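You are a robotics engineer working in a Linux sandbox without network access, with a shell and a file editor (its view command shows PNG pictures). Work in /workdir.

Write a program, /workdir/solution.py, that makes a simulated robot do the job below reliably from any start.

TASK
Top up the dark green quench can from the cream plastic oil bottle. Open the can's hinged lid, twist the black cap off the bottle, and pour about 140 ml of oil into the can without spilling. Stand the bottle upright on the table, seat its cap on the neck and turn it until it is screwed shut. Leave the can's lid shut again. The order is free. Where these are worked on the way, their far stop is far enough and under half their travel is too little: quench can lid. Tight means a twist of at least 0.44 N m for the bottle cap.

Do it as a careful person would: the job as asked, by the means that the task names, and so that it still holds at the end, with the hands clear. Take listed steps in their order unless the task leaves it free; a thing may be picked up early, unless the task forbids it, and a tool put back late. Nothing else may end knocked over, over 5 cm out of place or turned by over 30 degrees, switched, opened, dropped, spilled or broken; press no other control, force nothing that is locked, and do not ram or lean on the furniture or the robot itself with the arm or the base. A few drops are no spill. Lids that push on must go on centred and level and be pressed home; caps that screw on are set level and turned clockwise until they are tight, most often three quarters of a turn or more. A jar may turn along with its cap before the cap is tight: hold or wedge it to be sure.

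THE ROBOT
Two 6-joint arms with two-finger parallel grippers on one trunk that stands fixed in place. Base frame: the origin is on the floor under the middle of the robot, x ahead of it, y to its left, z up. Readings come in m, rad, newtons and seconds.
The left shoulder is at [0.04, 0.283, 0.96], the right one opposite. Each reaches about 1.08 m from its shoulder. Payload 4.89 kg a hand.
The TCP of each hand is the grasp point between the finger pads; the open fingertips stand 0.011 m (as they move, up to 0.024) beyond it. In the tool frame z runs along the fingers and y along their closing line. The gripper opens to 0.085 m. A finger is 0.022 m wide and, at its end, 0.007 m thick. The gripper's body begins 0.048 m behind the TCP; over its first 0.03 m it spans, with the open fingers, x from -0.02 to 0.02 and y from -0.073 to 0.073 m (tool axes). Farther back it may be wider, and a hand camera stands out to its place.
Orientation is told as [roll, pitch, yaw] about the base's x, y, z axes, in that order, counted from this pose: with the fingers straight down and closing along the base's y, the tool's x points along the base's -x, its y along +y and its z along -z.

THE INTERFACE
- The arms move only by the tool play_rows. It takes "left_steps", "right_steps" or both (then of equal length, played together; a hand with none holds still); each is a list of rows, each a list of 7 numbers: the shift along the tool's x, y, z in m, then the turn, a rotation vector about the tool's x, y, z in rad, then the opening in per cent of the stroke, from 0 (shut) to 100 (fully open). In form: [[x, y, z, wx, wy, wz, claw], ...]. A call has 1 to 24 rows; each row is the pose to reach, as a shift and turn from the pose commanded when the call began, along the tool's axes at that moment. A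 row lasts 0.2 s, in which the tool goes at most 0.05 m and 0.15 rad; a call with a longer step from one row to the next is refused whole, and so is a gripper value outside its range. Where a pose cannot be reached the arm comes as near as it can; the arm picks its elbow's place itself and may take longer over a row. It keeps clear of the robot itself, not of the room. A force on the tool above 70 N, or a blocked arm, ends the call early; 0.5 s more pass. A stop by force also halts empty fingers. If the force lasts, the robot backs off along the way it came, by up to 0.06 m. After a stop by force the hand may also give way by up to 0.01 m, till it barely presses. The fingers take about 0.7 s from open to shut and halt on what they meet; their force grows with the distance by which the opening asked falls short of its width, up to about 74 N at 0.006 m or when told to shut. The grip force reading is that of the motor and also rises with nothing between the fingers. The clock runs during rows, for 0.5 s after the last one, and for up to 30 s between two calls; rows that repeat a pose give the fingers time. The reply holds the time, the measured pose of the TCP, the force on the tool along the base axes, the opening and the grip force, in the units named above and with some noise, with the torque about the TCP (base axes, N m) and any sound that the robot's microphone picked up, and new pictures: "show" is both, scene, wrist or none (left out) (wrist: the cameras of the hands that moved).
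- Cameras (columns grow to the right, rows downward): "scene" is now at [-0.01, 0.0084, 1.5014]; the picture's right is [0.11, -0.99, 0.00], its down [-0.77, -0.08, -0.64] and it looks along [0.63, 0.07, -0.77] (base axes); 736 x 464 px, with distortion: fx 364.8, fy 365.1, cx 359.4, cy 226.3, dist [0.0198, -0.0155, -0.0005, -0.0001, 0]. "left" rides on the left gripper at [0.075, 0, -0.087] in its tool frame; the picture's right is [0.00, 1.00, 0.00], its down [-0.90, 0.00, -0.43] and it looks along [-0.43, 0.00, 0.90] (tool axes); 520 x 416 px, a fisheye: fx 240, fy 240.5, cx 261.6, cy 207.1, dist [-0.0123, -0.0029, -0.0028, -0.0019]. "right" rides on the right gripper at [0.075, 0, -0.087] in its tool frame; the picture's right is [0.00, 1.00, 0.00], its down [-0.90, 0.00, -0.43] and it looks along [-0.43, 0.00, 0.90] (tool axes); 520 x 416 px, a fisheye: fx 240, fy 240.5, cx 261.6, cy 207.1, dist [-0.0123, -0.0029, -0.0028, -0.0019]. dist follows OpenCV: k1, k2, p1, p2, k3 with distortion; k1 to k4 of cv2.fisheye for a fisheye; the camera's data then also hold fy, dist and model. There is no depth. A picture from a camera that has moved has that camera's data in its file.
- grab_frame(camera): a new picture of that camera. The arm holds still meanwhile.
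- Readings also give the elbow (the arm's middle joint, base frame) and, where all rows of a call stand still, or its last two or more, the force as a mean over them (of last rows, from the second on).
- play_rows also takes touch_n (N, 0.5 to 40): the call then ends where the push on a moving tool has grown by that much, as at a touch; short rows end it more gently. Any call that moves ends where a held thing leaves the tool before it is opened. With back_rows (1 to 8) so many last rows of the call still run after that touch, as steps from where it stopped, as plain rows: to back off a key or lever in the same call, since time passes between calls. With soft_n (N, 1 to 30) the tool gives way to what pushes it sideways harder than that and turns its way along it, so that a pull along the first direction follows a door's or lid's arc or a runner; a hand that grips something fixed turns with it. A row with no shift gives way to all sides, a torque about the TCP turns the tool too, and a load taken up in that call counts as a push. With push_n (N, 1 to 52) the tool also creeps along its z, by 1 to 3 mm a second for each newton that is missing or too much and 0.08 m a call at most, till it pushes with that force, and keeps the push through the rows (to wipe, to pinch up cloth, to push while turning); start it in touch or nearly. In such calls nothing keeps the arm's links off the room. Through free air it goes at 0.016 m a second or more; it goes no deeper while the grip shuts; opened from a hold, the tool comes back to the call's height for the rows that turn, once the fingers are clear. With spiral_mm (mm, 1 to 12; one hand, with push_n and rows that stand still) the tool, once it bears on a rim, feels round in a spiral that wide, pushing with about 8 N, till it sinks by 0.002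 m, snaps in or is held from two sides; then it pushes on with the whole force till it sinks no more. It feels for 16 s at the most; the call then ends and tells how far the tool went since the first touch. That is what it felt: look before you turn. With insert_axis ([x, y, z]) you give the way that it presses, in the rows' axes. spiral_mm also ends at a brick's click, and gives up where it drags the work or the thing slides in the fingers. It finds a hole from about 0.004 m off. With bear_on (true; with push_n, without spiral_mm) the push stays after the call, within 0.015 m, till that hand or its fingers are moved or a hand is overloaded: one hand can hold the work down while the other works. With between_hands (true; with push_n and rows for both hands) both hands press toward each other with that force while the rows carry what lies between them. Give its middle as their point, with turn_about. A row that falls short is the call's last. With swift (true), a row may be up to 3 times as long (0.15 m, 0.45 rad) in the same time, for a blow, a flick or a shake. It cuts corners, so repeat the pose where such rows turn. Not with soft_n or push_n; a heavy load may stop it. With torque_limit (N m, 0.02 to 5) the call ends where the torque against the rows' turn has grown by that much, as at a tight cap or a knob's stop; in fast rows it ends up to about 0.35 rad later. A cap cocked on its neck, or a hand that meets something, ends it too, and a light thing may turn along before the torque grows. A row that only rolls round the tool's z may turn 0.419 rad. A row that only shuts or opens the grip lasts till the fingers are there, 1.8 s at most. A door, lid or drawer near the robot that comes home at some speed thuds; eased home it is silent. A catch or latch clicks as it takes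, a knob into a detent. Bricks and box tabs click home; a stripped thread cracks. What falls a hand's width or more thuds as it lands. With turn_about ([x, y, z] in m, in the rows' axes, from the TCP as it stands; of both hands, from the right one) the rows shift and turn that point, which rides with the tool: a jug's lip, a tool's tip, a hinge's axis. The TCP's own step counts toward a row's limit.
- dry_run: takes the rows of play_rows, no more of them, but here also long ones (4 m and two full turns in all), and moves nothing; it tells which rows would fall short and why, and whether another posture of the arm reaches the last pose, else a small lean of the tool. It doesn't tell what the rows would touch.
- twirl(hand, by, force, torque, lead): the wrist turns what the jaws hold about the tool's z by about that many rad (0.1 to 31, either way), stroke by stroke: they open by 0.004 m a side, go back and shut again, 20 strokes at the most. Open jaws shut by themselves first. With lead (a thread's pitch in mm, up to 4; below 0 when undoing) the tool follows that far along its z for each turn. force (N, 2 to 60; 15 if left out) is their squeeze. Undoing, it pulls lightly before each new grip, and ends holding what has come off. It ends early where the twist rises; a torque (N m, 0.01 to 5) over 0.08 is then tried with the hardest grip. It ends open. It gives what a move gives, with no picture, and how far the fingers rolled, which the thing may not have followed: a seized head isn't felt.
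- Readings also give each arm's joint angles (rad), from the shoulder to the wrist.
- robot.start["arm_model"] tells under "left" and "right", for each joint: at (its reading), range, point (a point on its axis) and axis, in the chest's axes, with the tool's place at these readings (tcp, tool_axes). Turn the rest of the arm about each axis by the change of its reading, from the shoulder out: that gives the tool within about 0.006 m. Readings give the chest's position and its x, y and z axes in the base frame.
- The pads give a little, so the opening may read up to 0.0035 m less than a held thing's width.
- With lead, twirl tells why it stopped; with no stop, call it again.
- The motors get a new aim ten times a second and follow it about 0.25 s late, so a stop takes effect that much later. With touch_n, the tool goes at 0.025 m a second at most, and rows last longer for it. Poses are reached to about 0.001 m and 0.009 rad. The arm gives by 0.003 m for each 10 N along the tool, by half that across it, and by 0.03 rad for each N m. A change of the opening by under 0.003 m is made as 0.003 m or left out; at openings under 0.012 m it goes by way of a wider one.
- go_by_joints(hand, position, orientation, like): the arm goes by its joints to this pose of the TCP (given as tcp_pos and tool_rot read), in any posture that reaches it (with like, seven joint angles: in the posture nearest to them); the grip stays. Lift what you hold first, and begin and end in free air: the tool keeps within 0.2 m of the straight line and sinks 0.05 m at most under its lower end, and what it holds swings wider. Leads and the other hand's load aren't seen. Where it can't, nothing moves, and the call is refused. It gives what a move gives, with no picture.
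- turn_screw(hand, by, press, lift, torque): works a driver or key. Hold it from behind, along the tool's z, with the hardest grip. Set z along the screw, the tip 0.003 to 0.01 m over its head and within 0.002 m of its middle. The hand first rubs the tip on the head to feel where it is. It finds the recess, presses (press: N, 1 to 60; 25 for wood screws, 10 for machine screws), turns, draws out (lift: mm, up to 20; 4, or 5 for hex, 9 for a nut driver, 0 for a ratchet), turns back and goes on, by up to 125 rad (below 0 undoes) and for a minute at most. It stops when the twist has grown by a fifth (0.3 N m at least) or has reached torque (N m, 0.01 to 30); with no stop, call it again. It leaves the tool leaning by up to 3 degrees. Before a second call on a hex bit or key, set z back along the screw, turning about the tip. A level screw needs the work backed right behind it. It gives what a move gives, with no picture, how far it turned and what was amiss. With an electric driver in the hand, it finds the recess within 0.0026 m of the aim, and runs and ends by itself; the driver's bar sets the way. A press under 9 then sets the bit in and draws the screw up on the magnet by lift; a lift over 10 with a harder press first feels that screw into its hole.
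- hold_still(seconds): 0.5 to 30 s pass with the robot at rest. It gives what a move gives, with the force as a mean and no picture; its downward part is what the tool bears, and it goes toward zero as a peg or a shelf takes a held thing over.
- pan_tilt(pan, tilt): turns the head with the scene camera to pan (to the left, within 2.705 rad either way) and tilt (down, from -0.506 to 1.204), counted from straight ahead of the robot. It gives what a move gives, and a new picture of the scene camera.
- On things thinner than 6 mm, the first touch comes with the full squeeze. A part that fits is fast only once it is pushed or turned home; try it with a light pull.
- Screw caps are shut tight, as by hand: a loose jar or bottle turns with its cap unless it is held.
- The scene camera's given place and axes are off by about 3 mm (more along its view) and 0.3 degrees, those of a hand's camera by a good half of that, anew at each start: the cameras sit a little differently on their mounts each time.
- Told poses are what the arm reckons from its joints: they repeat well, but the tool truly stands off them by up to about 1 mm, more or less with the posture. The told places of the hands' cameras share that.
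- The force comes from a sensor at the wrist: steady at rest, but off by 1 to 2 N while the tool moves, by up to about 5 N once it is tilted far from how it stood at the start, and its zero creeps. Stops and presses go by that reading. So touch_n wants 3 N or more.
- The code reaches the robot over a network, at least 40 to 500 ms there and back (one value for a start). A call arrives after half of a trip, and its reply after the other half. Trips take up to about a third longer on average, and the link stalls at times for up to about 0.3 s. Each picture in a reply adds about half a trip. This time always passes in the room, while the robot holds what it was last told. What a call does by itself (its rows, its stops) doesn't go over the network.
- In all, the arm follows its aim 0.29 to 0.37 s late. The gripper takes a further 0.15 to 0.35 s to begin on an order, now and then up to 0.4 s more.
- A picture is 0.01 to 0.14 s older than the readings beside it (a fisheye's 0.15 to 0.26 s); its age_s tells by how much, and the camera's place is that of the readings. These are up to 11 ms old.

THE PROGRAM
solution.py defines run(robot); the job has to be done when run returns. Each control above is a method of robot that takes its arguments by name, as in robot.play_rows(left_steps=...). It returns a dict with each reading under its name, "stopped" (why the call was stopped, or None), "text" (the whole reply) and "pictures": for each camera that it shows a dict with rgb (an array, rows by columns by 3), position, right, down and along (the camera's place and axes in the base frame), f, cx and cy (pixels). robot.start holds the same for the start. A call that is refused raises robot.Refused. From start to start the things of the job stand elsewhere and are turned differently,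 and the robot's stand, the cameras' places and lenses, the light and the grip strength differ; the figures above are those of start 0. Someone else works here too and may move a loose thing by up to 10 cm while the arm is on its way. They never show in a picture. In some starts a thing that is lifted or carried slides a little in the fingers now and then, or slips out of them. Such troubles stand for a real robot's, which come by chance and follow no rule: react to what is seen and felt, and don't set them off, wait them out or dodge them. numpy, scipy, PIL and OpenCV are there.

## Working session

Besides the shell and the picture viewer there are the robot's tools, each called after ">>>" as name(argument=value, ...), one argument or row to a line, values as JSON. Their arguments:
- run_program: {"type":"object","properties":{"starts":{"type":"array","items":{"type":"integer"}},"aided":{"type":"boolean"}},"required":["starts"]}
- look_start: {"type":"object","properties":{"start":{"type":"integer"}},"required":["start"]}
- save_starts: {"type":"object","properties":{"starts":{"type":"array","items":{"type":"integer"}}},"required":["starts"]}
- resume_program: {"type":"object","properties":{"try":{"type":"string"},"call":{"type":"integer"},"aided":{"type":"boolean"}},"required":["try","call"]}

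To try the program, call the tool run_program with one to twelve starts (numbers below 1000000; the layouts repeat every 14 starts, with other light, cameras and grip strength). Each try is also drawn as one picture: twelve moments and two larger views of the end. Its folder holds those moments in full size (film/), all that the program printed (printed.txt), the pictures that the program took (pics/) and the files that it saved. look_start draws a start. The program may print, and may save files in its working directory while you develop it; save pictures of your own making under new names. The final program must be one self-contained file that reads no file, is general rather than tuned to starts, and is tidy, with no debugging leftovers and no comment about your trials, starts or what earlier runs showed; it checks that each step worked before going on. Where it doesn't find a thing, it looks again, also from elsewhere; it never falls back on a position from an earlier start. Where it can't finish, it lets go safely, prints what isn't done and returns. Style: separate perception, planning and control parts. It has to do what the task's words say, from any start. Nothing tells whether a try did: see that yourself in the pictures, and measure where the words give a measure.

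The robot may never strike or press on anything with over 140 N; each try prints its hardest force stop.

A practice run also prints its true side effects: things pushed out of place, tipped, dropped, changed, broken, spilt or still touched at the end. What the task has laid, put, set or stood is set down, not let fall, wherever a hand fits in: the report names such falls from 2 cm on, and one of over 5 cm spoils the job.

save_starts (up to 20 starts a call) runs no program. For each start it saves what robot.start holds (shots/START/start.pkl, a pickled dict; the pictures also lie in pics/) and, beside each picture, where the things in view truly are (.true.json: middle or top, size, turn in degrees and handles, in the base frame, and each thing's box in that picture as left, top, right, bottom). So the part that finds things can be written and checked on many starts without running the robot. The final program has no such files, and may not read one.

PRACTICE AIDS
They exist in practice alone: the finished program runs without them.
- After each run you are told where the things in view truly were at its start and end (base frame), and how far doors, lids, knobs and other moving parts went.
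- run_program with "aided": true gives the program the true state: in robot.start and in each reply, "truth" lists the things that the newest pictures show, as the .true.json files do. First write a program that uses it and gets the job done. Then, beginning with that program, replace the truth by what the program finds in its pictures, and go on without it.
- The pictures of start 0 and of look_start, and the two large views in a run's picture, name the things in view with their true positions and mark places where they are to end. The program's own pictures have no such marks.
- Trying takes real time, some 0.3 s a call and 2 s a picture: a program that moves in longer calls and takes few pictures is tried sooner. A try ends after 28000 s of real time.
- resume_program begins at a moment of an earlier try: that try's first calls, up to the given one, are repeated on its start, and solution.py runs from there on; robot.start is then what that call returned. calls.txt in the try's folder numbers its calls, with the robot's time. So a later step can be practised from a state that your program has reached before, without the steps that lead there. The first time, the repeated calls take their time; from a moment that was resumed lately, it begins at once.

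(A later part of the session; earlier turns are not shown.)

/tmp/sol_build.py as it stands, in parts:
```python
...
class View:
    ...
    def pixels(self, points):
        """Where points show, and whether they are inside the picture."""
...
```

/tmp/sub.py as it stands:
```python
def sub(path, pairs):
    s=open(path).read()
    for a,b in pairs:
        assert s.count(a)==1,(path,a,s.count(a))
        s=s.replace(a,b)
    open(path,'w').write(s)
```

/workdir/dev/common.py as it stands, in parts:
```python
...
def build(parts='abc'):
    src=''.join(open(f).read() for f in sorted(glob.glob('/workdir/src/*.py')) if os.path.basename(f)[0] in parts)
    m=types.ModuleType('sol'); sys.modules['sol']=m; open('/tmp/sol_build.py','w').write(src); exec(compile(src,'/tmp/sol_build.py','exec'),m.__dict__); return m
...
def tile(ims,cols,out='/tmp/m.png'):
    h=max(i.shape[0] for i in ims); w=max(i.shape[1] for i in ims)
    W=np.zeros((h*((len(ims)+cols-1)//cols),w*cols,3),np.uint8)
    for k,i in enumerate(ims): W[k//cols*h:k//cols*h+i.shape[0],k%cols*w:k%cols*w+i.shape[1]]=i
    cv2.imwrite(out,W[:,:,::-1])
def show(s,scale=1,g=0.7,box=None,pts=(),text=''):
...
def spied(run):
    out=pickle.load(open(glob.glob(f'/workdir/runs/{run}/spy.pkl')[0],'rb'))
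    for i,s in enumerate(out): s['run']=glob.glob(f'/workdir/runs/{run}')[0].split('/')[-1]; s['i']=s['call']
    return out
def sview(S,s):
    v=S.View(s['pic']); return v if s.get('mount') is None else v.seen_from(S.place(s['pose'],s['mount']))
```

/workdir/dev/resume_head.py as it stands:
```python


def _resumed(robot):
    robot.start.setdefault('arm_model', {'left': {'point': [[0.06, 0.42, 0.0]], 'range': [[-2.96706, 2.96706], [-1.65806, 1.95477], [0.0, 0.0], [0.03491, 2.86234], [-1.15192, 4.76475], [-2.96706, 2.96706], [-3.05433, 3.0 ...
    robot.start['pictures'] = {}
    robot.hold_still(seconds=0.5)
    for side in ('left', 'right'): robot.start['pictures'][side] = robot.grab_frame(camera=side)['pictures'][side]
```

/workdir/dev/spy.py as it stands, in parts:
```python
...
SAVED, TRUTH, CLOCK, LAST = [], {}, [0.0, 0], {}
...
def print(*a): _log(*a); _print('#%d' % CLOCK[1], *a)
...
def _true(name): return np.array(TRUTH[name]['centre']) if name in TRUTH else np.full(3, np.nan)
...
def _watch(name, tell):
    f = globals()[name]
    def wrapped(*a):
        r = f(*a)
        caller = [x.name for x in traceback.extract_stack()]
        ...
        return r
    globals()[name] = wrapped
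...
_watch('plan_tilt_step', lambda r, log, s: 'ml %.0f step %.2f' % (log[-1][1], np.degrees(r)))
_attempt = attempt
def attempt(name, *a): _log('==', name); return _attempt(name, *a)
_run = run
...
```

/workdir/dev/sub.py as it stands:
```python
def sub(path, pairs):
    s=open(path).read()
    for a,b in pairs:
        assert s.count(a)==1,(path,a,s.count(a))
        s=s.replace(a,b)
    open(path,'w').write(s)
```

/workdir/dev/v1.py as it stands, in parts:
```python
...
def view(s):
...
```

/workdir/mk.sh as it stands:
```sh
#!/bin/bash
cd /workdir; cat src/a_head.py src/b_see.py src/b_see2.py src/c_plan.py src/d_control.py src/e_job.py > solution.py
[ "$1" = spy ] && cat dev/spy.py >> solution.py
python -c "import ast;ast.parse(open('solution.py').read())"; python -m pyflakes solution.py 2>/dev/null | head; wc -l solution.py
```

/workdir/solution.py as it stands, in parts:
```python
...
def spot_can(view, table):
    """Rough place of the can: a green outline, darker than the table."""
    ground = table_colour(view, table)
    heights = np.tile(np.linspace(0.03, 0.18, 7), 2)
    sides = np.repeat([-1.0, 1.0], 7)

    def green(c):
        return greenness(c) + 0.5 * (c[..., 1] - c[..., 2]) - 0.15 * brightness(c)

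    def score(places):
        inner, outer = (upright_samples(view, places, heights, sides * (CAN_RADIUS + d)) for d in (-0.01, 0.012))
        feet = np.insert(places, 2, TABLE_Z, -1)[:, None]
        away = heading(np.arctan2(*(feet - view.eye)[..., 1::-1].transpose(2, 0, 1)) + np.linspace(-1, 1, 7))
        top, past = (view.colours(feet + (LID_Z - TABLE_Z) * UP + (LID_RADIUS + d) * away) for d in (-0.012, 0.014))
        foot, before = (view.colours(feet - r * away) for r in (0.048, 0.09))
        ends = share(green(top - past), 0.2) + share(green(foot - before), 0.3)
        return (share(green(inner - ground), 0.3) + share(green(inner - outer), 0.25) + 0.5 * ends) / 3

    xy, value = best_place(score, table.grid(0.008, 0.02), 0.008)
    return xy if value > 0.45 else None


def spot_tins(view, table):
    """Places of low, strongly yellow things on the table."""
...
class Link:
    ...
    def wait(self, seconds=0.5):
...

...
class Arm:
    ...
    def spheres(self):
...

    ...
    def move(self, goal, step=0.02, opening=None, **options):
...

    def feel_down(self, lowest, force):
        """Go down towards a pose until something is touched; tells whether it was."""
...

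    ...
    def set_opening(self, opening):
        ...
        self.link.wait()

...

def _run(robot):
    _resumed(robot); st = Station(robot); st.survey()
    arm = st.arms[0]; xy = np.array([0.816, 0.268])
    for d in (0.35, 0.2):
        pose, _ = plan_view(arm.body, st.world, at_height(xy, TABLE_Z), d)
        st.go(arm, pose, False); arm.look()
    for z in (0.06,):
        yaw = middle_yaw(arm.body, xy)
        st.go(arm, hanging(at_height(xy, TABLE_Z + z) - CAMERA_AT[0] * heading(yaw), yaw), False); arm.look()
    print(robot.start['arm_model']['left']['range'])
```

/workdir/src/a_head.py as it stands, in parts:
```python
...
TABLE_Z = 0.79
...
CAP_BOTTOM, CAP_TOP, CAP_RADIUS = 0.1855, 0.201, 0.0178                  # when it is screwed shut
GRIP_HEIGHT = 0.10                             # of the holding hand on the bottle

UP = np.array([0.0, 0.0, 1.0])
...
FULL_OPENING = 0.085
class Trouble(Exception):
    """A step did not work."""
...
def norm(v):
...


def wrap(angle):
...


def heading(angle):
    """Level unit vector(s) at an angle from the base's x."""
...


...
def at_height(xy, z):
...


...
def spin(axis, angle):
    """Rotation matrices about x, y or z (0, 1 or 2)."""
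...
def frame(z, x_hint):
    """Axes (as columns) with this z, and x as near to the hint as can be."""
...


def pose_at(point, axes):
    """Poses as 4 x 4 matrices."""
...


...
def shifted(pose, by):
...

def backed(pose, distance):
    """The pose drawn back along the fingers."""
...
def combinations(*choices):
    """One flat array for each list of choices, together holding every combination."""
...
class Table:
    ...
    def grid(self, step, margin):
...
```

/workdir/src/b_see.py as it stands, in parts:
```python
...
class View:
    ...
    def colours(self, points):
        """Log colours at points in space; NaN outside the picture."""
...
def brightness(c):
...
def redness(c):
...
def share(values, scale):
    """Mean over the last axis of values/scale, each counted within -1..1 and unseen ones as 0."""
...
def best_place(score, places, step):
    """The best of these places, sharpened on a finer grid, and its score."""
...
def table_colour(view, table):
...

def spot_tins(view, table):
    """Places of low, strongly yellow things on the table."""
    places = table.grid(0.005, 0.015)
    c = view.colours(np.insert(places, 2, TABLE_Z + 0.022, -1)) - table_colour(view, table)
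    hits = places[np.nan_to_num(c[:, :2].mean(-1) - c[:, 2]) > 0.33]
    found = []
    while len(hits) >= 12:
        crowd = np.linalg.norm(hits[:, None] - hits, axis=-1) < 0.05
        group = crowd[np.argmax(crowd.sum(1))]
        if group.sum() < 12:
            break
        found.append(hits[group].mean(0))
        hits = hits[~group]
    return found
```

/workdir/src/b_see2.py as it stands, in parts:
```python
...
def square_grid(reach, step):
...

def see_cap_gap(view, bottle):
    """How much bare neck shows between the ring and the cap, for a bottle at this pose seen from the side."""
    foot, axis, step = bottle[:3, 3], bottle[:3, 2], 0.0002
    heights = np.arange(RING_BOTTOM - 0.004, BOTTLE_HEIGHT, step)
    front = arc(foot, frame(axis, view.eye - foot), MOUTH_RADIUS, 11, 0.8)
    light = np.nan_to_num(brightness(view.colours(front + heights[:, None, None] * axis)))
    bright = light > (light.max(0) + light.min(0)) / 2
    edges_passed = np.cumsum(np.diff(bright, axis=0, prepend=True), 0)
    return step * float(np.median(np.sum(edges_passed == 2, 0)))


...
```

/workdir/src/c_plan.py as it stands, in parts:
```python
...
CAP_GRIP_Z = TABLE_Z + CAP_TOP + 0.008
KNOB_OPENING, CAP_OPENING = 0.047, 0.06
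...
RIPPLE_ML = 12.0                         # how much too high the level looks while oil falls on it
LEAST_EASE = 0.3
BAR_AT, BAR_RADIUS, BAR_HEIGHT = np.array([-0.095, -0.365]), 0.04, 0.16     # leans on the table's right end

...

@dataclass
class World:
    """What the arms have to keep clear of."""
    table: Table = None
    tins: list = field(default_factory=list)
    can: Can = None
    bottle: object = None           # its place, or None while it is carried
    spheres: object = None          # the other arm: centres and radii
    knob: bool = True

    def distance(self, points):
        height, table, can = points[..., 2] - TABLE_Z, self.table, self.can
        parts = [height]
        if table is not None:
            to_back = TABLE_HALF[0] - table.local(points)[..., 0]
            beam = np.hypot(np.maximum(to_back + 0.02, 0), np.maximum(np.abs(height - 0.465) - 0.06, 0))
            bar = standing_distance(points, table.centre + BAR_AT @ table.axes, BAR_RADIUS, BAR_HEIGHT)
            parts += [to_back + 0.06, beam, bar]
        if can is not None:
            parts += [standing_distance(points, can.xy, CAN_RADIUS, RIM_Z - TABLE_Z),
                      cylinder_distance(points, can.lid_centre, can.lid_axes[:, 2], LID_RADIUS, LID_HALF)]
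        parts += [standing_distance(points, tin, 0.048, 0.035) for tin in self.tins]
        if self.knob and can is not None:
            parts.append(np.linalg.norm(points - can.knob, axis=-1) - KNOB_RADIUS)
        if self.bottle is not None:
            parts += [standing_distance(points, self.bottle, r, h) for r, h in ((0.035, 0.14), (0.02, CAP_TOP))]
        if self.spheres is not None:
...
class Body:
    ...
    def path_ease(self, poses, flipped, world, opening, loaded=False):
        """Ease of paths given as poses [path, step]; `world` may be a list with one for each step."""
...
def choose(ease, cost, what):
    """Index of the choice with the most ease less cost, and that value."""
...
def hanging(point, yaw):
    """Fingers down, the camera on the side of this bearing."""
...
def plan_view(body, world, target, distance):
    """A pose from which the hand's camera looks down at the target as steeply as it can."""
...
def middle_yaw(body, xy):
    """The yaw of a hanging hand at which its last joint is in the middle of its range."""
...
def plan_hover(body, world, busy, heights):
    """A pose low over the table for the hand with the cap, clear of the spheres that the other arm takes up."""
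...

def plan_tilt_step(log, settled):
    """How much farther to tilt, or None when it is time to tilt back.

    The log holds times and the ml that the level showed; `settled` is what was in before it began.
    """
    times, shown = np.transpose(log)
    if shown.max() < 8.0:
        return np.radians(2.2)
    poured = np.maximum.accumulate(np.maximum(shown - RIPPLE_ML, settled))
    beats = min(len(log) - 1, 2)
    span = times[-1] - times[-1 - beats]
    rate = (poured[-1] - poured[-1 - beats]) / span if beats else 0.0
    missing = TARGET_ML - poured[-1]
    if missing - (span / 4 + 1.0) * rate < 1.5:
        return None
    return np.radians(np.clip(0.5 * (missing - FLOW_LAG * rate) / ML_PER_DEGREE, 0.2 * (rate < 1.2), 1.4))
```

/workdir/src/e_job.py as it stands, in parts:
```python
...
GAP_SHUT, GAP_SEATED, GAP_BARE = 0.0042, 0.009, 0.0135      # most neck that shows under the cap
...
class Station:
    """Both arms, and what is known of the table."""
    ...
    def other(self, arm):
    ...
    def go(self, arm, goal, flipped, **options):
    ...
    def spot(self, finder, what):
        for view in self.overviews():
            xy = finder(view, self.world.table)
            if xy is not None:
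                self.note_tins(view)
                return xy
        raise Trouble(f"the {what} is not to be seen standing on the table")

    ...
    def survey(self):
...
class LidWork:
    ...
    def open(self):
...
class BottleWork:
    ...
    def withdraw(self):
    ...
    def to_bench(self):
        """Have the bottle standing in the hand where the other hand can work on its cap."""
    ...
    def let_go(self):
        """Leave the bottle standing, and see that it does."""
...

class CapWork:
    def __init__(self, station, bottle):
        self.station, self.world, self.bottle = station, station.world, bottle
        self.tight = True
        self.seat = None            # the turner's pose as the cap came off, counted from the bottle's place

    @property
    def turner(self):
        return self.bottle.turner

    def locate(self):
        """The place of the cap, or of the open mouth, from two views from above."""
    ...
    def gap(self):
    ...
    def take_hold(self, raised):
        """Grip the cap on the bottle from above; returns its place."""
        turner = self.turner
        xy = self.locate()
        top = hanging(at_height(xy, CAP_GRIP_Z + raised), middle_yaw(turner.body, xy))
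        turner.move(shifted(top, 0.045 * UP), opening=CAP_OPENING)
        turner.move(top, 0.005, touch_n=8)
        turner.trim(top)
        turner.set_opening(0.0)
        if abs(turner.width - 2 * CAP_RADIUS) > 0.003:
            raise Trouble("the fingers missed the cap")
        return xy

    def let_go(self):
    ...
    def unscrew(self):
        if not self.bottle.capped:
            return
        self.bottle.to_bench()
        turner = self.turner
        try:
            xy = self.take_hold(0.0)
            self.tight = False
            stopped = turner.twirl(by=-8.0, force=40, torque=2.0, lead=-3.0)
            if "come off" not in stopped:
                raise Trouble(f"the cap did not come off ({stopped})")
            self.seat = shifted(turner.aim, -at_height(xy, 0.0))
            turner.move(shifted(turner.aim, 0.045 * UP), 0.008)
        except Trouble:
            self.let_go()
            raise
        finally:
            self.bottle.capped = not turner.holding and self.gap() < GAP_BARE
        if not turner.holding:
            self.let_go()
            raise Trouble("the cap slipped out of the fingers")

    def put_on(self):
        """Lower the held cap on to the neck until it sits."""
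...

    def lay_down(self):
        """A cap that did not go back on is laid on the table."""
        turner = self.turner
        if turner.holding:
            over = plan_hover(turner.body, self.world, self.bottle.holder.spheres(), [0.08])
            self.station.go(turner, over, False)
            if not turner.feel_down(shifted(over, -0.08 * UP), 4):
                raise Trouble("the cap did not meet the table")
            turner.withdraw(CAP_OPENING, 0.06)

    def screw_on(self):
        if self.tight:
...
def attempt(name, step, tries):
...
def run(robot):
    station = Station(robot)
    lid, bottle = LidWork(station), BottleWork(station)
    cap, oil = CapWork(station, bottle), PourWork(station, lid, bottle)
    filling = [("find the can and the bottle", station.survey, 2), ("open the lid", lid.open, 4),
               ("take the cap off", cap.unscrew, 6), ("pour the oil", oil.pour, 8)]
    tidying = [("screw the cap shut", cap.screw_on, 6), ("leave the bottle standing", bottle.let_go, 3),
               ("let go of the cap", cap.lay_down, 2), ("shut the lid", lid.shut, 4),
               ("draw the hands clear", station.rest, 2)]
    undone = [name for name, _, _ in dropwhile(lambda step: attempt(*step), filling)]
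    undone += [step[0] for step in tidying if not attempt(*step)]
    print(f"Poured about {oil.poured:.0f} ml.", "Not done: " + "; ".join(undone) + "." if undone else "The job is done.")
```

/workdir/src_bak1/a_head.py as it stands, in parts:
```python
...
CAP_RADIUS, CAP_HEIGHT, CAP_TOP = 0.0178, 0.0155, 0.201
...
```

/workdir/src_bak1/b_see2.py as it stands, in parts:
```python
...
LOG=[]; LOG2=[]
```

View /tmp/m.png

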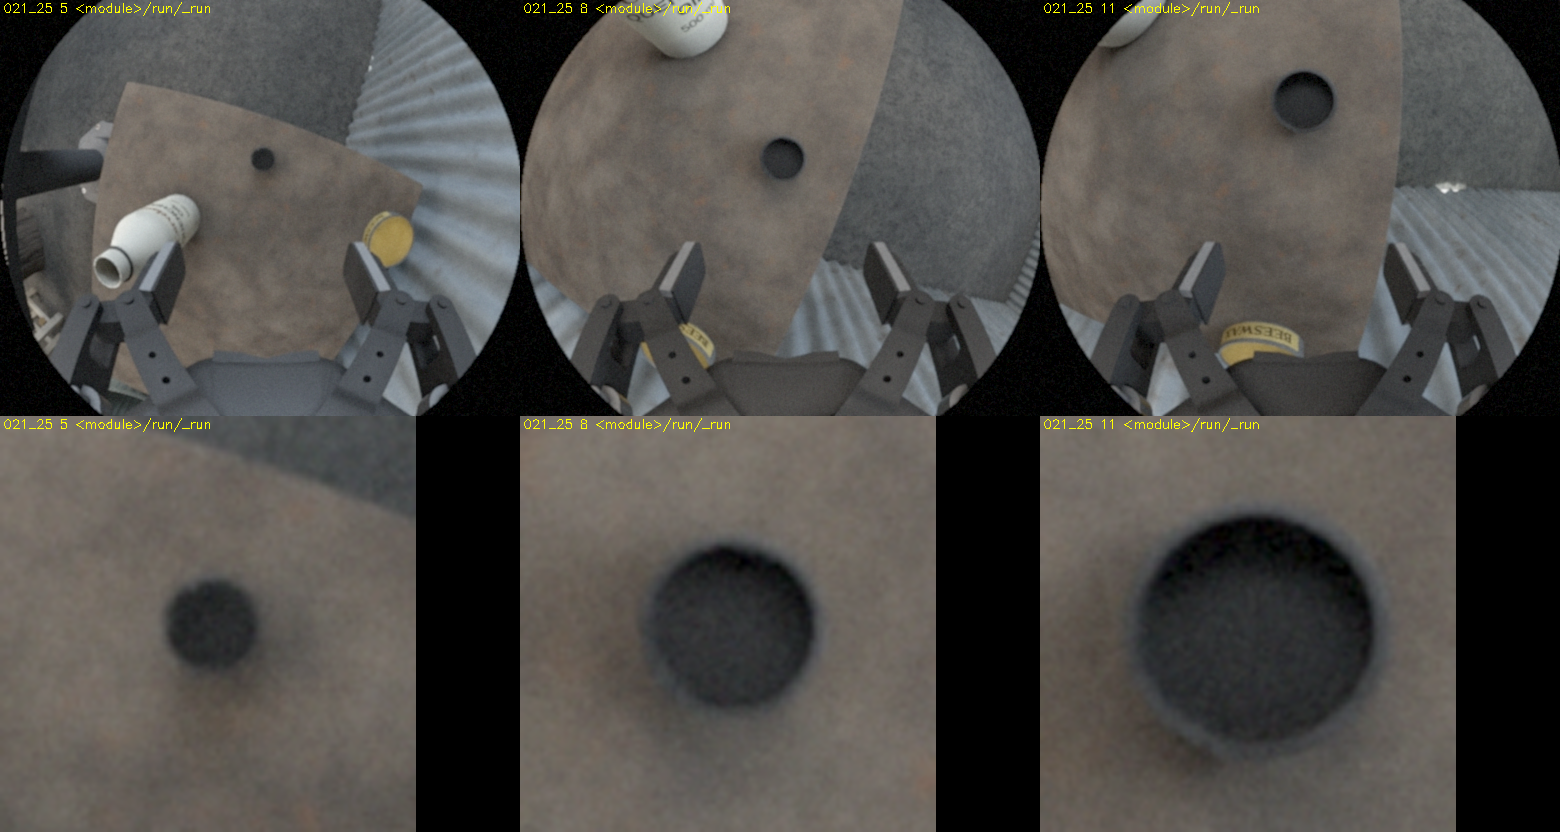

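```bash
cd /workdir && cp -r src src_bak2 && python - <<'EOF'
import sys; sys.path.insert(0,'dev')
from sub import sub
sub('src/a_head.py', [
("""GRIP_HEIGHT = 0.10 ""","""CAP_HEIGHT = CAP_TOP - CAP_BOTTOM
GRIP_HEIGHT = 0.10 """),
])
sub('src/b_see.py', [
('''def spot_tins(view, table):''','''def darker_and_greyer(inner, outer):
    return share(redness(outer - inner) + 0.3 * brightness(outer - inner), 0.25)


def spot_cap(view, table, ruled_out):
    """Rough place of the loose cap: a small dark spot with bare table all round it."""
    ground, ring = table_colour(view, table), heading(np.radians(np.arange(0, 360, 30)))

    def score(places):
        inner, outer = (view.colours(at_height(places, TABLE_Z + 0.012)[:, None] + r * ring) for r in (0.005, 0.034))
        bare = share(0.6 - np.abs(brightness(outer - ground)) - 2 * np.abs(redness(outer - ground)), 0.2)
        tried = sum(np.linalg.norm(places - xy, axis=-1) < 0.03 for xy in ruled_out)
        return (2 * darker_and_greyer(inner, outer) + bare) / 3 - tried

    xy, value = best_place(score, table.grid(0.005, 0.015), 0.005)
    LOG.append(('spot', value))
    return xy if value > 0.7 else None


def spot_tins(view, table):'''),
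])
sub('src/b_see2.py', [
('''def see_cap_gap(view, bottle):''','''@dataclass
class LooseCap:
    xy: object
    top_up: bool
    axis: object = None         # its bearing, if the cap stands on its side like a wheel


def see_loose_cap(view, near):
    """The cap on the table, seen from straight above; None if it is not there."""
    def fit(shape):
        def score(places):
            centres = at_height(places, TABLE_Z + CAP_HEIGHT)[:, None]
            return darker_and_greyer(*(view.colours(centres + np.concatenate([k * shape for k in scales]))
                                       for scales in ((0.6, 0.9), (1.1, 1.4))))
        return best_place(score, near + square_grid(0.03, 0.002), 0.002)

    ring = heading(np.radians(np.arange(0, 360, 12)))
    box = ring / np.abs(ring).max(1, keepdims=True) * [CAP_HEIGHT / 2, CAP_RADIUS, 0.0]
    fits = [(*fit(box @ spin(2, axis).T), axis) for axis in np.radians(np.arange(0, 180, 6))]
    xy, value, axis = max(fits + [(*fit(CAP_RADIUS * ring), None)], key=lambda found: found[1])
    face = brightness(view.colours(at_height(xy, TABLE_Z + CAP_HEIGHT) + np.concatenate([0.005 * ring, 0.0125 * ring])))
    LOG.append(('see', value, max(f[1] for f in fits), fit(CAP_RADIUS * ring)[1], face.std()))
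    return LooseCap(xy, axis is None and face.std() < 0.1, axis) if value > 0.55 else None


def see_cap_gap(view, bottle):'''),
])
sub('src/c_plan.py', [
('''LEAST_EASE = 0.3
''','''TIP_FROM, TIP_TO = np.radians([-30, 60])     # the hand's leans for a quarter turn of the loose cap
ALL_YAWS = np.radians(np.arange(0, 360, 15))
LEAST_EASE = 0.3
'''),
('''def plan_tilt_step(log, settled):''','''def pinch(xy, height, yaw, lean):
    """The fingertips just past a point over the table, the hand leaning so that its camera rises."""
    return backed(pose_at(at_height(xy, TABLE_Z + height), frame(-UP, heading(yaw)) @ spin(1, lean)), 0.0205)


def pinch_ease(body, world, xy, yaws, leans):
    """Ease of coming down to the table at each of the leans, which the fingertips may then touch."""
    path = [pinch(xy, height, yaws, lean) for lean in leans for height in (0.025, 0.08)]
    return body.path_ease(np.stack(path, 1), False, world, CAP_OPENING)


def plan_tipping(body, world, near):
    """A free place on the table, and a yaw, for turning the loose cap over."""
    places = world.table.grid(0.04, 0.1)
    index, yaws = combinations(np.arange(len(places)), ALL_YAWS)
    roomy = replace(world, tins=world.tins + [world.bottle, world.can.xy])
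    ease = np.minimum(pinch_ease(body, world, places[index], yaws, [TIP_FROM, 0.0, TIP_TO]),
                      roomy.distance(at_height(places[index], TABLE_Z + 0.08)) / 0.07)
    best, _ = choose(ease, 0.3 * np.linalg.norm(places[index] - near, axis=-1), "turn the cap over")
    return places[index[best]], yaws[best]


def plan_pinch(body, world, cap, yaw):
    """The pose in which to take the loose cap, as near to this yaw as is easy."""
    yaws, leans = combinations(ALL_YAWS if cap.axis is None else cap.axis + np.array([0.0, np.pi]),
                               [0.0] if cap.top_up else [0.0, TIP_FROM])
    best, _ = choose(pinch_ease(body, world, cap.xy, yaws, [leans]),
                     0.25 * np.abs(wrap(yaws - yaw)) + leans, "take the cap from the table")
    return pinch(cap.xy, 0.003 if cap.top_up else 0.008 if cap.axis is None else 0.015, yaws[best], leans[best])


def plan_tilt_step(log, settled):'''),
])
sub('src/e_job.py', [
('''class CapWork:
    def __init__(self, station, bottle):
        self.station, self.world, self.bottle = station, station.world, bottle
''','''class LooseCapWork:
    """Takes a fallen cap up from the table, after turning it over if it does not lie top up."""

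    def __init__(self, station):
        self.station, self.world = station, station.world
        self.ruled_out = []

    def look(self, arm, near):
        pose, _ = plan_view(arm.body, self.world, at_height(near, TABLE_Z), 0.19)
        self.station.go(arm, pose, False, opening=FULL_OPENING)
        cap = see_loose_cap(arm.look(), near)
        if cap is None:
            self.ruled_out.append(near)
            raise Trouble("the cap is not where it seemed to be")
        return cap

    def grip(self, arm, pose):
        over = shifted(pose, 0.06 * UP)
        self.station.go(arm, over, False, opening=CAP_OPENING)
        arm.move(pose, 0.005, touch_n=8)
        arm.set_opening(0.0)
        arm.move(over, 0.01)
        if abs(arm.width - 2 * CAP_RADIUS) > 0.004:
            self.lay(arm)
            raise Trouble("the fingers missed the cap")

    def lay(self, arm):
        """Lower the cap on to the table by touch, and let go."""
        arm.feel_down(shifted(arm.aim, (TABLE_Z - arm.aim[2, 3]) * UP), 4)
        arm.set_opening(CAP_OPENING)
        arm.move(shifted(arm.aim, 0.06 * UP), 0.01)

    def pick_up(self, arm):
        xy = self.station.spot(lambda view, table: spot_cap(view, table, self.ruled_out), "cap")
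        bench, yaw = plan_tipping(arm.body, self.world, xy)
        for _ in range(6):
            cap = self.look(arm, xy)
            self.grip(arm, plan_pinch(arm.body, self.world, cap, yaw))
            if cap.top_up:
                return
            self.station.go(arm, pinch(bench, 0.06, yaw, TIP_TO), False)
            self.lay(arm)
            xy = bench
        raise Trouble("the cap does not come to lie top up")

    def lay_down(self, arm):
        """A cap that did not go back on is left on the table."""
        if arm.holding:
            self.station.go(arm, plan_hover(arm.body, self.world, self.station.other(arm).spheres(), [0.08]), False)
            self.lay(arm)


class CapWork:
    def __init__(self, station, bottle):
        self.station, self.world, self.bottle = station, station.world, bottle
        self.loose = LooseCapWork(station)
'''),
('''    def lay_down(self):
        """A cap that did not go back on is laid on the table."""
        turner = self.turner
        if turner.holding:
            over = plan_hover(turner.body, self.world, self.bottle.holder.spheres(), [0.08])
            self.station.go(turner, over, False)
            if not turner.feel_down(shifted(over, -0.08 * UP), 4):
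                raise Trouble("the cap did not meet the table")
            turner.withdraw(CAP_OPENING, 0.06)

''','''    def fetch(self):
        """Get back a cap that has slipped out of the fingers, unless it fell on to the neck."""
        bottle = self.bottle
        bottle.capped = bottle.holder.holding and self.gap() < GAP_BARE
        if bottle.capped:
            self.let_go()
            return
        print("The cap has slipped out of the fingers; looking for it.")
        bottle.let_go()
        self.loose.pick_up(self.turner)
        self.seat = None
        bottle.to_bench()

'''),
('''        if not turner.holding:
            raise Trouble("the cap is not in the hand")
        seat = shifted(self.seat, at_height(self.locate(), 0.0))
''','''        xy = self.locate()
        if self.seat is None:
            self.seat = hanging((CAP_GRIP_Z + 0.003) * UP, middle_yaw(turner.body, xy))
        seat = shifted(self.seat, at_height(xy, 0.0))
'''),
('''        if not self.bottle.capped:
            self.put_on()
''','''        if not (self.bottle.capped or self.turner.holding):
            self.fetch()
        if not self.bottle.capped:
            self.put_on()
'''),
('("let go of the cap", cap.lay_down, 2)','("let go of the cap", lambda: cap.loose.lay_down(cap.turner), 2)'),
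('''raise Trouble(f"the {what} is not to be seen standing on the table")''','''raise Trouble(f"the {what} is not to be seen on the table")'''),
])
sub('dev/spy.py', [
("_attempt = attempt\n", """LOG = []
def _cap(): c = TRUTH.get('bottle cap', {}); return 'true tilt %s size %s yaw %s z %s' % (c.get('tilt'), c.get('size'), c.get('yaw'), c.get('foot_top_z'))
_watch('spot_cap', lambda r, *a: '%s at %s %s' % (1000 * (r - _true('bottle cap')[:2]), 1000 * r, LOG[-1:]))
_watch('see_loose_cap', lambda r, *a: '%s top_up %s axis %s %s | %s' % (1000 * (r.xy - _true('bottle cap')[:2]), r.top_up, r.axis and np.degrees(r.axis).round(), np.round(LOG[-1][1:], 2).tolist(), _cap()))
_attempt = attempt
"""),
])
open('dev/x_capfetch.py','w').write('''

def _run(robot):
    _resumed(robot); st = Station(robot); st.survey()
    lid, bottle = LidWork(st), BottleWork(st); cap = CapWork(st, bottle)
    bottle.capped = cap.tight = False
    bottle.holder, bottle.turner = st.arms[::-1]
    def f():
        cap.loose.pick_up(bottle.turner); bottle.to_bench()
    attempt('fetch', f, 2) and attempt('screw', cap.screw_on, 2)
    attempt('let go', bottle.let_go, 2)
''')
EOF
./mk.sh spy; cat dev/resume_head.py dev/x_capfetch.py >> solution.py
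```

```text
2007 solution.py
```

>>> resume_program(
  try="runs/019_start25",
  call=165,
  aided=true,
)

```text
start 25: the program ran to its end; ended at 581 s after 127 calls; force stops 0; side effects: none; picture: runs/022_start25/film.png
truly, at the start (base frame, m): quench can lid middle [0.835, -0.259, 0.976], turned to -0.0 degrees (shut 0.0, open 105.0); quenching oil bottle middle [0.724, 0.148, 0.889], turned 157.0 degrees; oil quench can middle [0.837, -0.259, 0.88], turned -94.0 degrees; welding table top [0.823, -0.04, 0.79], turned -90.0 degrees; bottle cap middle [0.724, 0.148, 0.983], turned 157.0 degrees
truly, at the end (base frame, m): quench can lid middle [0.835, -0.259, 0.976], turned to -0.0 degrees (shut 0.0, open 105.0); quenching oil bottle middle [0.718, 0.144, 0.889], turned 145.0 degrees; oil quench can middle [0.837, -0.259, 0.88], turned -94.0 degrees; welding table top [0.823, -0.04, 0.79], turned -90.0 degrees; bottle cap middle [0.718, 0.144, 0.984], turned -141.0 degrees
truly, parts that move: quench can lid turns from 0 (shut) to 105 (open) degrees: -0 at the start, -0 to -0 on the way, -0 at the end
#31 Trouble while trying to fetch: the left arm did not get there (stopped in row 4 (left hand): the held thing left the tool; the commanded pose is now the measured one).
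```

```bash
cd /workdir && cat $(ls -d runs/* | tail -1)/log.txt | cut -c1-240
```

```text
   #2 320s spot_can [ 5.4 -5.1] at [ 842.5 -264. ]
   #2 320s spot_bottle [-1.5 -1. ] at [718.5 144. ]
   #2 320s == fetch
   #4 322s spot_cap [nan nan] at [810.3 253. ] [('spot', 1.0)]
   #7 328s see_loose_cap [-0.2  0. ] top_up False axis None [1.0, 0.71, 1.0, 0.27] | true tilt 180 size [0.036, 0.036, 0.016] yaw -177.0 z [0.79, 0.806]
   #17 356s [play_rows] ["stopped in row 5 (left hand): the force on the tool changed by as much as was asked; the commanded pose now lies on the row's line, as far along as the tool got"]
   #24 370s see_loose_cap [1.5 0.5] top_up False axis 108.0 [0.66, 0.66, 0.51, 0.22] | true tilt 89 size [0.036, 0.036, 0.016] yaw -164.0 z [0.783, 0.832]
   #31 387s [play_rows] ['stopped in row 4 (left hand): the held thing left the tool; the commanded pose is now the measured one']
   #31 387s Trouble while trying to fetch: the left arm did not get there (stopped in row 4 (left hand): the held thing left the tool; the commanded pose is now the measured one).
   #35 394s spot_cap [10. 14.] at [714.  78.] [('spot', 0.955450713634491)]
   #38 400s see_loose_cap [-1.5  0.5] top_up False axis 12.0 [0.77, 0.77, 0.66, 0.38] | true tilt 90 size [0.036, 0.036, 0.016] yaw 104.0 z [0.785, 0.83]
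   #47 427s [play_rows] ["stopped in row 8 (left hand): the force on the tool changed by as much as was asked; the commanded pose now lies on the row's line, as far along as the tool got"]
   #54 441s see_loose_cap [ 1.  -0.5] top_up True axis None [0.97, 0.65, 0.97, 0.05] | true tilt 0 size [0.036, 0.036, 0.016] yaw -102.0 z [0.79, 0.806]
   #63 462s spot_bottle [-1.5 -1. ] at [718.5 144. ]
   #68 472s see_standing_bottle [0.2 2. ]
   #71 475s see_standing_bottle [-0.5  0.9]
   #74 479s see_held_bottle grip [ 0.1 -0.1  0.4] pitch -0.5 err [-0.3  0.8  0.3]
   #79 484s see_held_bottle grip [ 0.2 -0.7  0.9] pitch -0.4 err [-0.3  0.4  0.4]
   #79 484s == screw
   #82 489s see_bottle_top [0.5 0.5] cap in hand [ 0.8 -0.5  8.3] tilt 0
   #85 494s see_bottle_top [ 0. -0.] cap in hand [1.2 0.1 7.8] tilt 0
   #91 507s [play_rows] ["stopped in row 20 (left hand): the force on the tool changed by as much as was asked; the commanded pose now lies on the row's line, as far along as the tool got"]
   #93 508s see_cap_gap 6.2 cap [ 0.  0. 98.]
   #99 516s see_bottle_top [0.9 0.3] cap in hand [74.3  0.7 67.2] tilt 0
   #102 521s see_bottle_top [ 0.4 -0.1] cap in hand [74.1 -0.5 67.2] tilt 0
   #111 564s [twirl] ['fingers rolled: 4.433', 'strokes: 4', 'stopped: the twist at the wrist rose to the torque asked for']
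   #117 571s see_cap_gap 2.2 cap [ 1.  0. 95.]
   #117 571s == let go
   #124 581s see_standing_bottle [-0.5  1.1]
```

```bash
cd /workdir && python - <<'EOF'
import sys; sys.path.insert(0,'dev')
from common import *
S=build('abc')
L=[s for s in spied('022_start25') if s['call'] in (7,24,38,54)]
ims=[show(s,.8) for s in L]
for s in L:
    uv=sview(S,s).pixels(np.array(s['T']['bottle cap']['centre']))[0]
    ims.append(show(s,4,box=(*uv,52)))
tile(ims,4)
EOF
```

```text
(no output)
```

View /tmp/m.png

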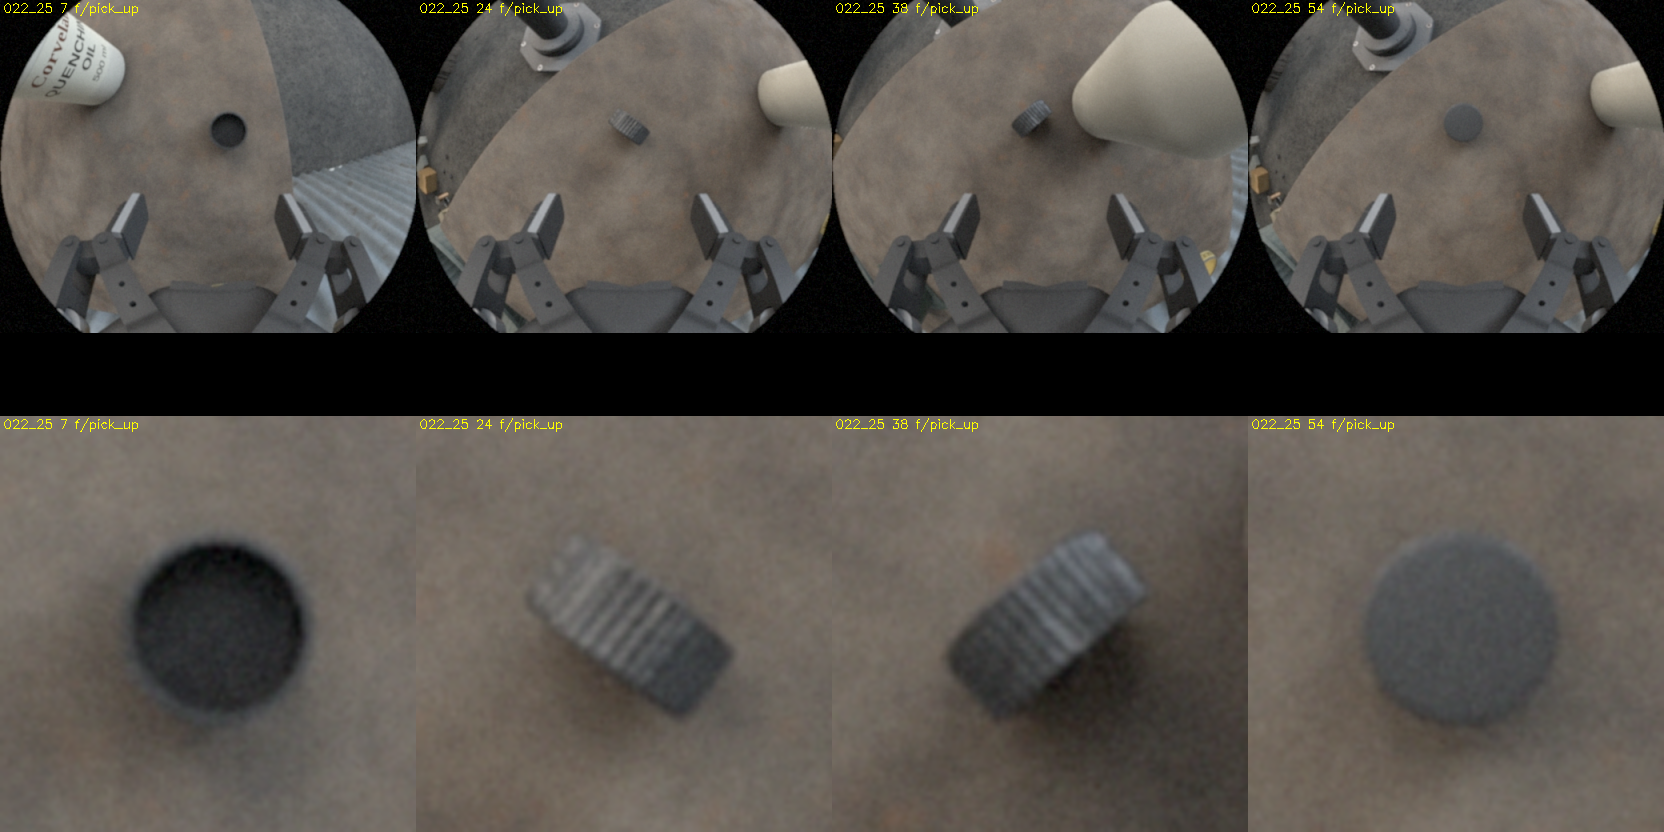

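```bash
cd /workdir && python - <<'EOF'
import sys; sys.path.insert(0,'dev')
from sub import sub
sub('src/b_see2.py', [
("""    box = ring / np.abs(ring).max(1, keepdims=True) * [CAP_HEIGHT / 2, CAP_RADIUS, 0.0]
""","""    box = ring / np.abs(ring).max(1, keepdims=True) * [1.1 * CAP_HEIGHT / 2, CAP_RADIUS, 0.0]
"""),
("if value > 0.55 else None\n\n\ndef see_cap_gap","if value > 0.45 else None\n\n\ndef see_cap_gap"),
])
open('dev/x_drop.py','w').write('''

def _run(robot):
    st = Station(robot); st.survey()
    lid, bottle = LidWork(st), BottleWork(st); cap = CapWork(st, bottle)
    rng = np.random.default_rng(int(1e4 * robot.start['left_tcp_pos'][0]))
    attempt('unscrew', cap.unscrew, 3)
    t, w = bottle.turner, st.world
    def drop():
        bench, yaw = plan_tipping(t.body, replace(w, spheres=bottle.holder.spheres()), w.table.centre + rng.normal(size=2) * .15)
        st.go(t, pinch(bench, 0.07, yaw, rng.uniform(.6, 1.05)), False)
        t.set_opening(CAP_OPENING); st.link.wait(2)
    attempt('drop', drop, 2)
    attempt('screw', cap.screw_on, 4)
    attempt('let go', bottle.let_go, 2)
    attempt('rest', st.rest, 2)
    print('tight', cap.tight)
''')
EOF
./mk.sh spy; cat dev/x_drop.py >> solution.py
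```

```text
2007 solution.py
```

>>> run_program(
  starts=[0,1,2,3,4,5,6,7],
  aided=true,
)

```text
start 0: the program ran to its end; ended at 268 s after 136 calls; force stops 0; side effects: none; picture: runs/023_start0/film.png
truly, at the start (base frame, m): quench can lid middle [0.589, -0.124, 0.976], turned to -0.0 degrees (shut 0.0, open 105.0); quenching oil bottle middle [0.659, 0.325, 0.889], turned -168.0 degrees; oil quench can middle [0.59, -0.126, 0.88], turned -156.0 degrees; welding table top [0.773, 0.01, 0.79], turned -90.0 degrees; bottle cap middle [0.659, 0.325, 0.983], turned -168.0 degrees
truly, at the end (base frame, m): quench can lid middle [0.589, -0.124, 0.976], turned to -0.0 degrees (shut 0.0, open 105.0); quenching oil bottle middle [0.659, 0.325, 0.889], turned -168.0 degrees; oil quench can middle [0.59, -0.126, 0.88], turned -156.0 degrees; welding table top [0.773, 0.01, 0.79], turned -90.0 degrees; bottle cap middle [0.659, 0.325, 0.983], turned -39.0 degrees
truly, parts that move: quench can lid turns from 0 (shut) to 105 (open) degrees: -0 at the start, -0 to -0 on the way, -0 at the end
#46 The cap has slipped out of the fingers; looking for it.
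#136 tight True

start 1: the program ran to its end; ended at 293 s after 130 calls; force stops 0; side effects: none; picture: runs/023_start1/film.png
truly, at the start (base frame, m): quench can lid middle [0.792, -0.243, 0.976], turned to -0.0 degrees (shut 0.0, open 105.0); quenching oil bottle middle [0.67, 0.146, 0.889], turned -51.0 degrees; oil quench can middle [0.792, -0.245, 0.88], turned -170.0 degrees; welding table top [0.823, 0.01, 0.79], turned -90.0 degrees; bottle cap middle [0.67, 0.146, 0.983], turned -51.0 degrees
truly, at the end (base frame, m): quench can lid middle [0.792, -0.243, 0.976], turned to -0.0 degrees (shut 0.0, open 105.0); quenching oil bottle middle [0.669, 0.148, 0.889], turned -50.0 degrees; oil quench can middle [0.792, -0.245, 0.88], turned -170.0 degrees; welding table top [0.823, 0.01, 0.79], turned -90.0 degrees
truly, parts that move: quench can lid turns from 0 (shut) to 105 (open) degrees: -0 at the start, -0 to -0 on the way, -0 at the end
#45 The cap has slipped out of the fingers; looking for it.
#130 tight True

start 2: the program ran to its end; ended at 255 s after 107 calls; force stops 0; side effects: none; picture: runs/023_start2/film.png
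truly, at the start (base frame, m): quench can lid middle [0.806, -0.159, 0.976], turned to -0.0 degrees (shut 0.0, open 105.0); quenching oil bottle middle [0.786, 0.111, 0.889], turned 83.0 degrees; oil quench can middle [0.804, -0.159, 0.88], turned 70.0 degrees; welding table top [0.822, -0.083, 0.79], turned -45.0 degrees
truly, at the end (base frame, m): quench can lid middle [0.806, -0.159, 0.976], turned to -0.0 degrees (shut 0.0, open 105.0); quenching oil bottle middle [0.722, 0.071, 0.889], turned 85.0 degrees; oil quench can middle [0.804, -0.159, 0.88], turned 70.0 degrees; welding table top [0.822, -0.083, 0.79], turned -45.0 degrees
truly, parts that move: quench can lid turns from 0 (shut) to 105 (open) degrees: -0 at the start, -0 to -0 on the way, -0 at the end
#57 Trouble while trying to drop: no clear way to turn the cap over.
#57 Trouble while trying to drop: no clear way to turn the cap over.
#107 tight True

start 3: the program ran to its end; ended at 425 s after 181 calls; force stops 0; side effects: none; picture: runs/023_start3/film.png
truly, at the start (base frame, m): quench can lid middle [0.805, -0.194, 0.976], turned to -0.0 degrees (shut 0.0, open 105.0); quenching oil bottle middle [0.709, 0.07, 0.889], turned 27.0 degrees; oil quench can middle [0.807, -0.194, 0.88], turned -87.0 degrees; welding table top [0.723, 0.06, 0.79], turned -90.0 degrees
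truly, at the end (base frame, m): quench can lid middle [0.805, -0.194, 0.976], turned to -0.0 degrees (shut 0.0, open 105.0); quenching oil bottle middle [0.71, 0.069, 0.889], turned 15.0 degrees; oil quench can middle [0.807, -0.194, 0.88], turned -87.0 degrees
truly, parts that move: quench can lid turns from 0 (shut) to 105 (open) degrees: -0 at the start, -0 to -0 on the way, -0 at the end
#40 Trouble while trying to drop: the left arm did not get there (stopped in row 20 (left hand): the held thing left the tool; the commanded pose is now the measured one).
#46 The cap has slipped out of the fingers; looking for it.
#181 tight True

start 4: the program ran to its end; ended at 213 s after 88 calls; force stops 0; side effects: none; picture: runs/023_start4/film.png
truly, at the start (base frame, m): quench can lid middle [0.736, -0.297, 0.976], turned to -0.0 degrees (shut 0.0, open 105.0); quenching oil bottle middle [0.708, -0.113, 0.889], turned 161.0 degrees; oil quench can middle [0.736, -0.295, 0.88], turned 11.0 degrees; welding table top [0.723, 0.01, 0.79], turned -90.0 degrees; bottle cap middle [0.708, -0.113, 0.983], turned 161.0 degrees
truly, at the end (base frame, m): quench can lid middle [0.736, -0.297, 0.976], turned to -0.0 degrees (shut 0.0, open 105.0); quenching oil bottle middle [0.708, -0.113, 0.889], turned 156.0 degrees; oil quench can middle [0.736, -0.295, 0.88], turned 11.0 degrees; welding table top [0.723, 0.01, 0.79], turned -90.0 degrees
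truly, parts that move: quench can lid turns from 0 (shut) to 105 (open) degrees: -0 at the start, -0 to -0 on the way, -0 at the end
#39 Trouble while trying to drop: no clear way to turn the cap over.
#39 Trouble while trying to drop: no clear way to turn the cap over.
#88 tight True

start 5: the program ran to its end; ended at 362 s after 177 calls; force stops 0; side effects: none; picture: runs/023_start5/film.png
truly, at the start (base frame, m): quench can lid middle [0.734, -0.261, 0.976], turned to -0.0 degrees (shut 0.0, open 105.0); quenching oil bottle middle [0.519, 0.108, 0.889], turned 33.0 degrees; oil quench can middle [0.735, -0.263, 0.88], turned -163.0 degrees; welding table top [0.723, 0.01, 0.79], turned -90.0 degrees; bottle cap middle [0.519, 0.108, 0.983], turned 33.0 degrees
truly, at the end (base frame, m): quench can lid middle [0.734, -0.261, 0.976], turned to -0.0 degrees (shut 0.0, open 105.0); quenching oil bottle middle [0.518, 0.11, 0.889], turned 36.0 degrees; oil quench can middle [0.735, -0.263, 0.88], turned -163.0 degrees; welding table top [0.723, 0.01, 0.79], turned -90.0 degrees
truly, parts that move: quench can lid turns from 0 (shut) to 105 (open) degrees: -0 at the start, -0 to -0 on the way, -0 at the end
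#45 The cap has slipped out of the fingers; looking for it.
#76 Trouble while trying to screw: the cap is not where it seemed to be.
#97 The cap has slipped out of the fingers; looking for it.
#109 Trouble while trying to screw: no clear way to take the cap from the table.
#129 The cap has slipped out of the fingers; looking for it.
#141 Trouble while trying to screw: no clear way to take the cap from the table.
#161 The cap has slipped out of the fingers; looking for it.
#173 Trouble while trying to screw: no clear way to take the cap from the table.
#177 tight False

start 6: the program ran to its end; ended at 389 s after 158 calls; force stops 0; side effects: none; picture: runs/023_start6/film.png
truly, at the start (base frame, m): quench can lid middle [0.889, -0.145, 0.976], turned to -0.0 degrees (shut 0.0, open 105.0); quenching oil bottle middle [0.542, 0.04, 0.889], turned -13.0 degrees; oil quench can middle [0.891, -0.146, 0.88], turned -131.0 degrees; welding table top [0.773, -0.04, 0.79], turned -90.0 degrees; bottle cap middle [0.542, 0.04, 0.983], turned -13.0 degrees
truly, at the end (base frame, m): quench can lid middle [0.889, -0.145, 0.976], turned to -0.0 degrees (shut 0.0, open 105.0); quenching oil bottle middle [0.541, 0.039, 0.889], turned -9.0 degrees; oil quench can middle [0.891, -0.146, 0.88], turned -131.0 degrees; welding table top [0.773, -0.04, 0.79], turned -90.0 degrees; bottle cap middle [0.541, 0.039, 0.983], turned -131.0 degrees
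truly, parts that move: quench can lid turns from 0 (shut) to 105 (open) degrees: -0 at the start, -0 to -0 on the way, -0 at the end
#45 The cap has slipped out of the fingers; looking for it.
#158 tight True

start 7: the program ran to its end; ended at 202 s after 89 calls; force stops 0; side effects: none; picture: runs/023_start7/film.png
truly, at the start (base frame, m): quench can lid middle [0.829, -0.263, 0.976], turned to -0.0 degrees (shut 0.0, open 105.0); quenching oil bottle middle [0.701, 0.049, 0.889], turned -127.0 degrees; oil quench can middle [0.831, -0.262, 0.88], turned -70.0 degrees; welding table top [0.822, -0.24, 0.79], turned -90.0 degrees; bottle cap middle [0.701, 0.049, 0.983], turned -127.0 degrees
truly, at the end (base frame, m): quench can lid middle [0.829, -0.263, 0.976], turned to -0.0 degrees (shut 0.0, open 105.0); quenching oil bottle middle [0.702, 0.049, 0.889], turned -126.0 degrees; oil quench can middle [0.831, -0.262, 0.88], turned -70.0 degrees; welding table top [0.822, -0.24, 0.79], turned -90.0 degrees
truly, parts that move: quench can lid turns from 0 (shut) to 105 (open) degrees: -0 at the start, -0 to -0 on the way, -0 at the end
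#39 Trouble while trying to drop: no clear way to turn the cap over.
#39 Trouble while trying to drop: no clear way to turn the cap over.
#89 tight True
```

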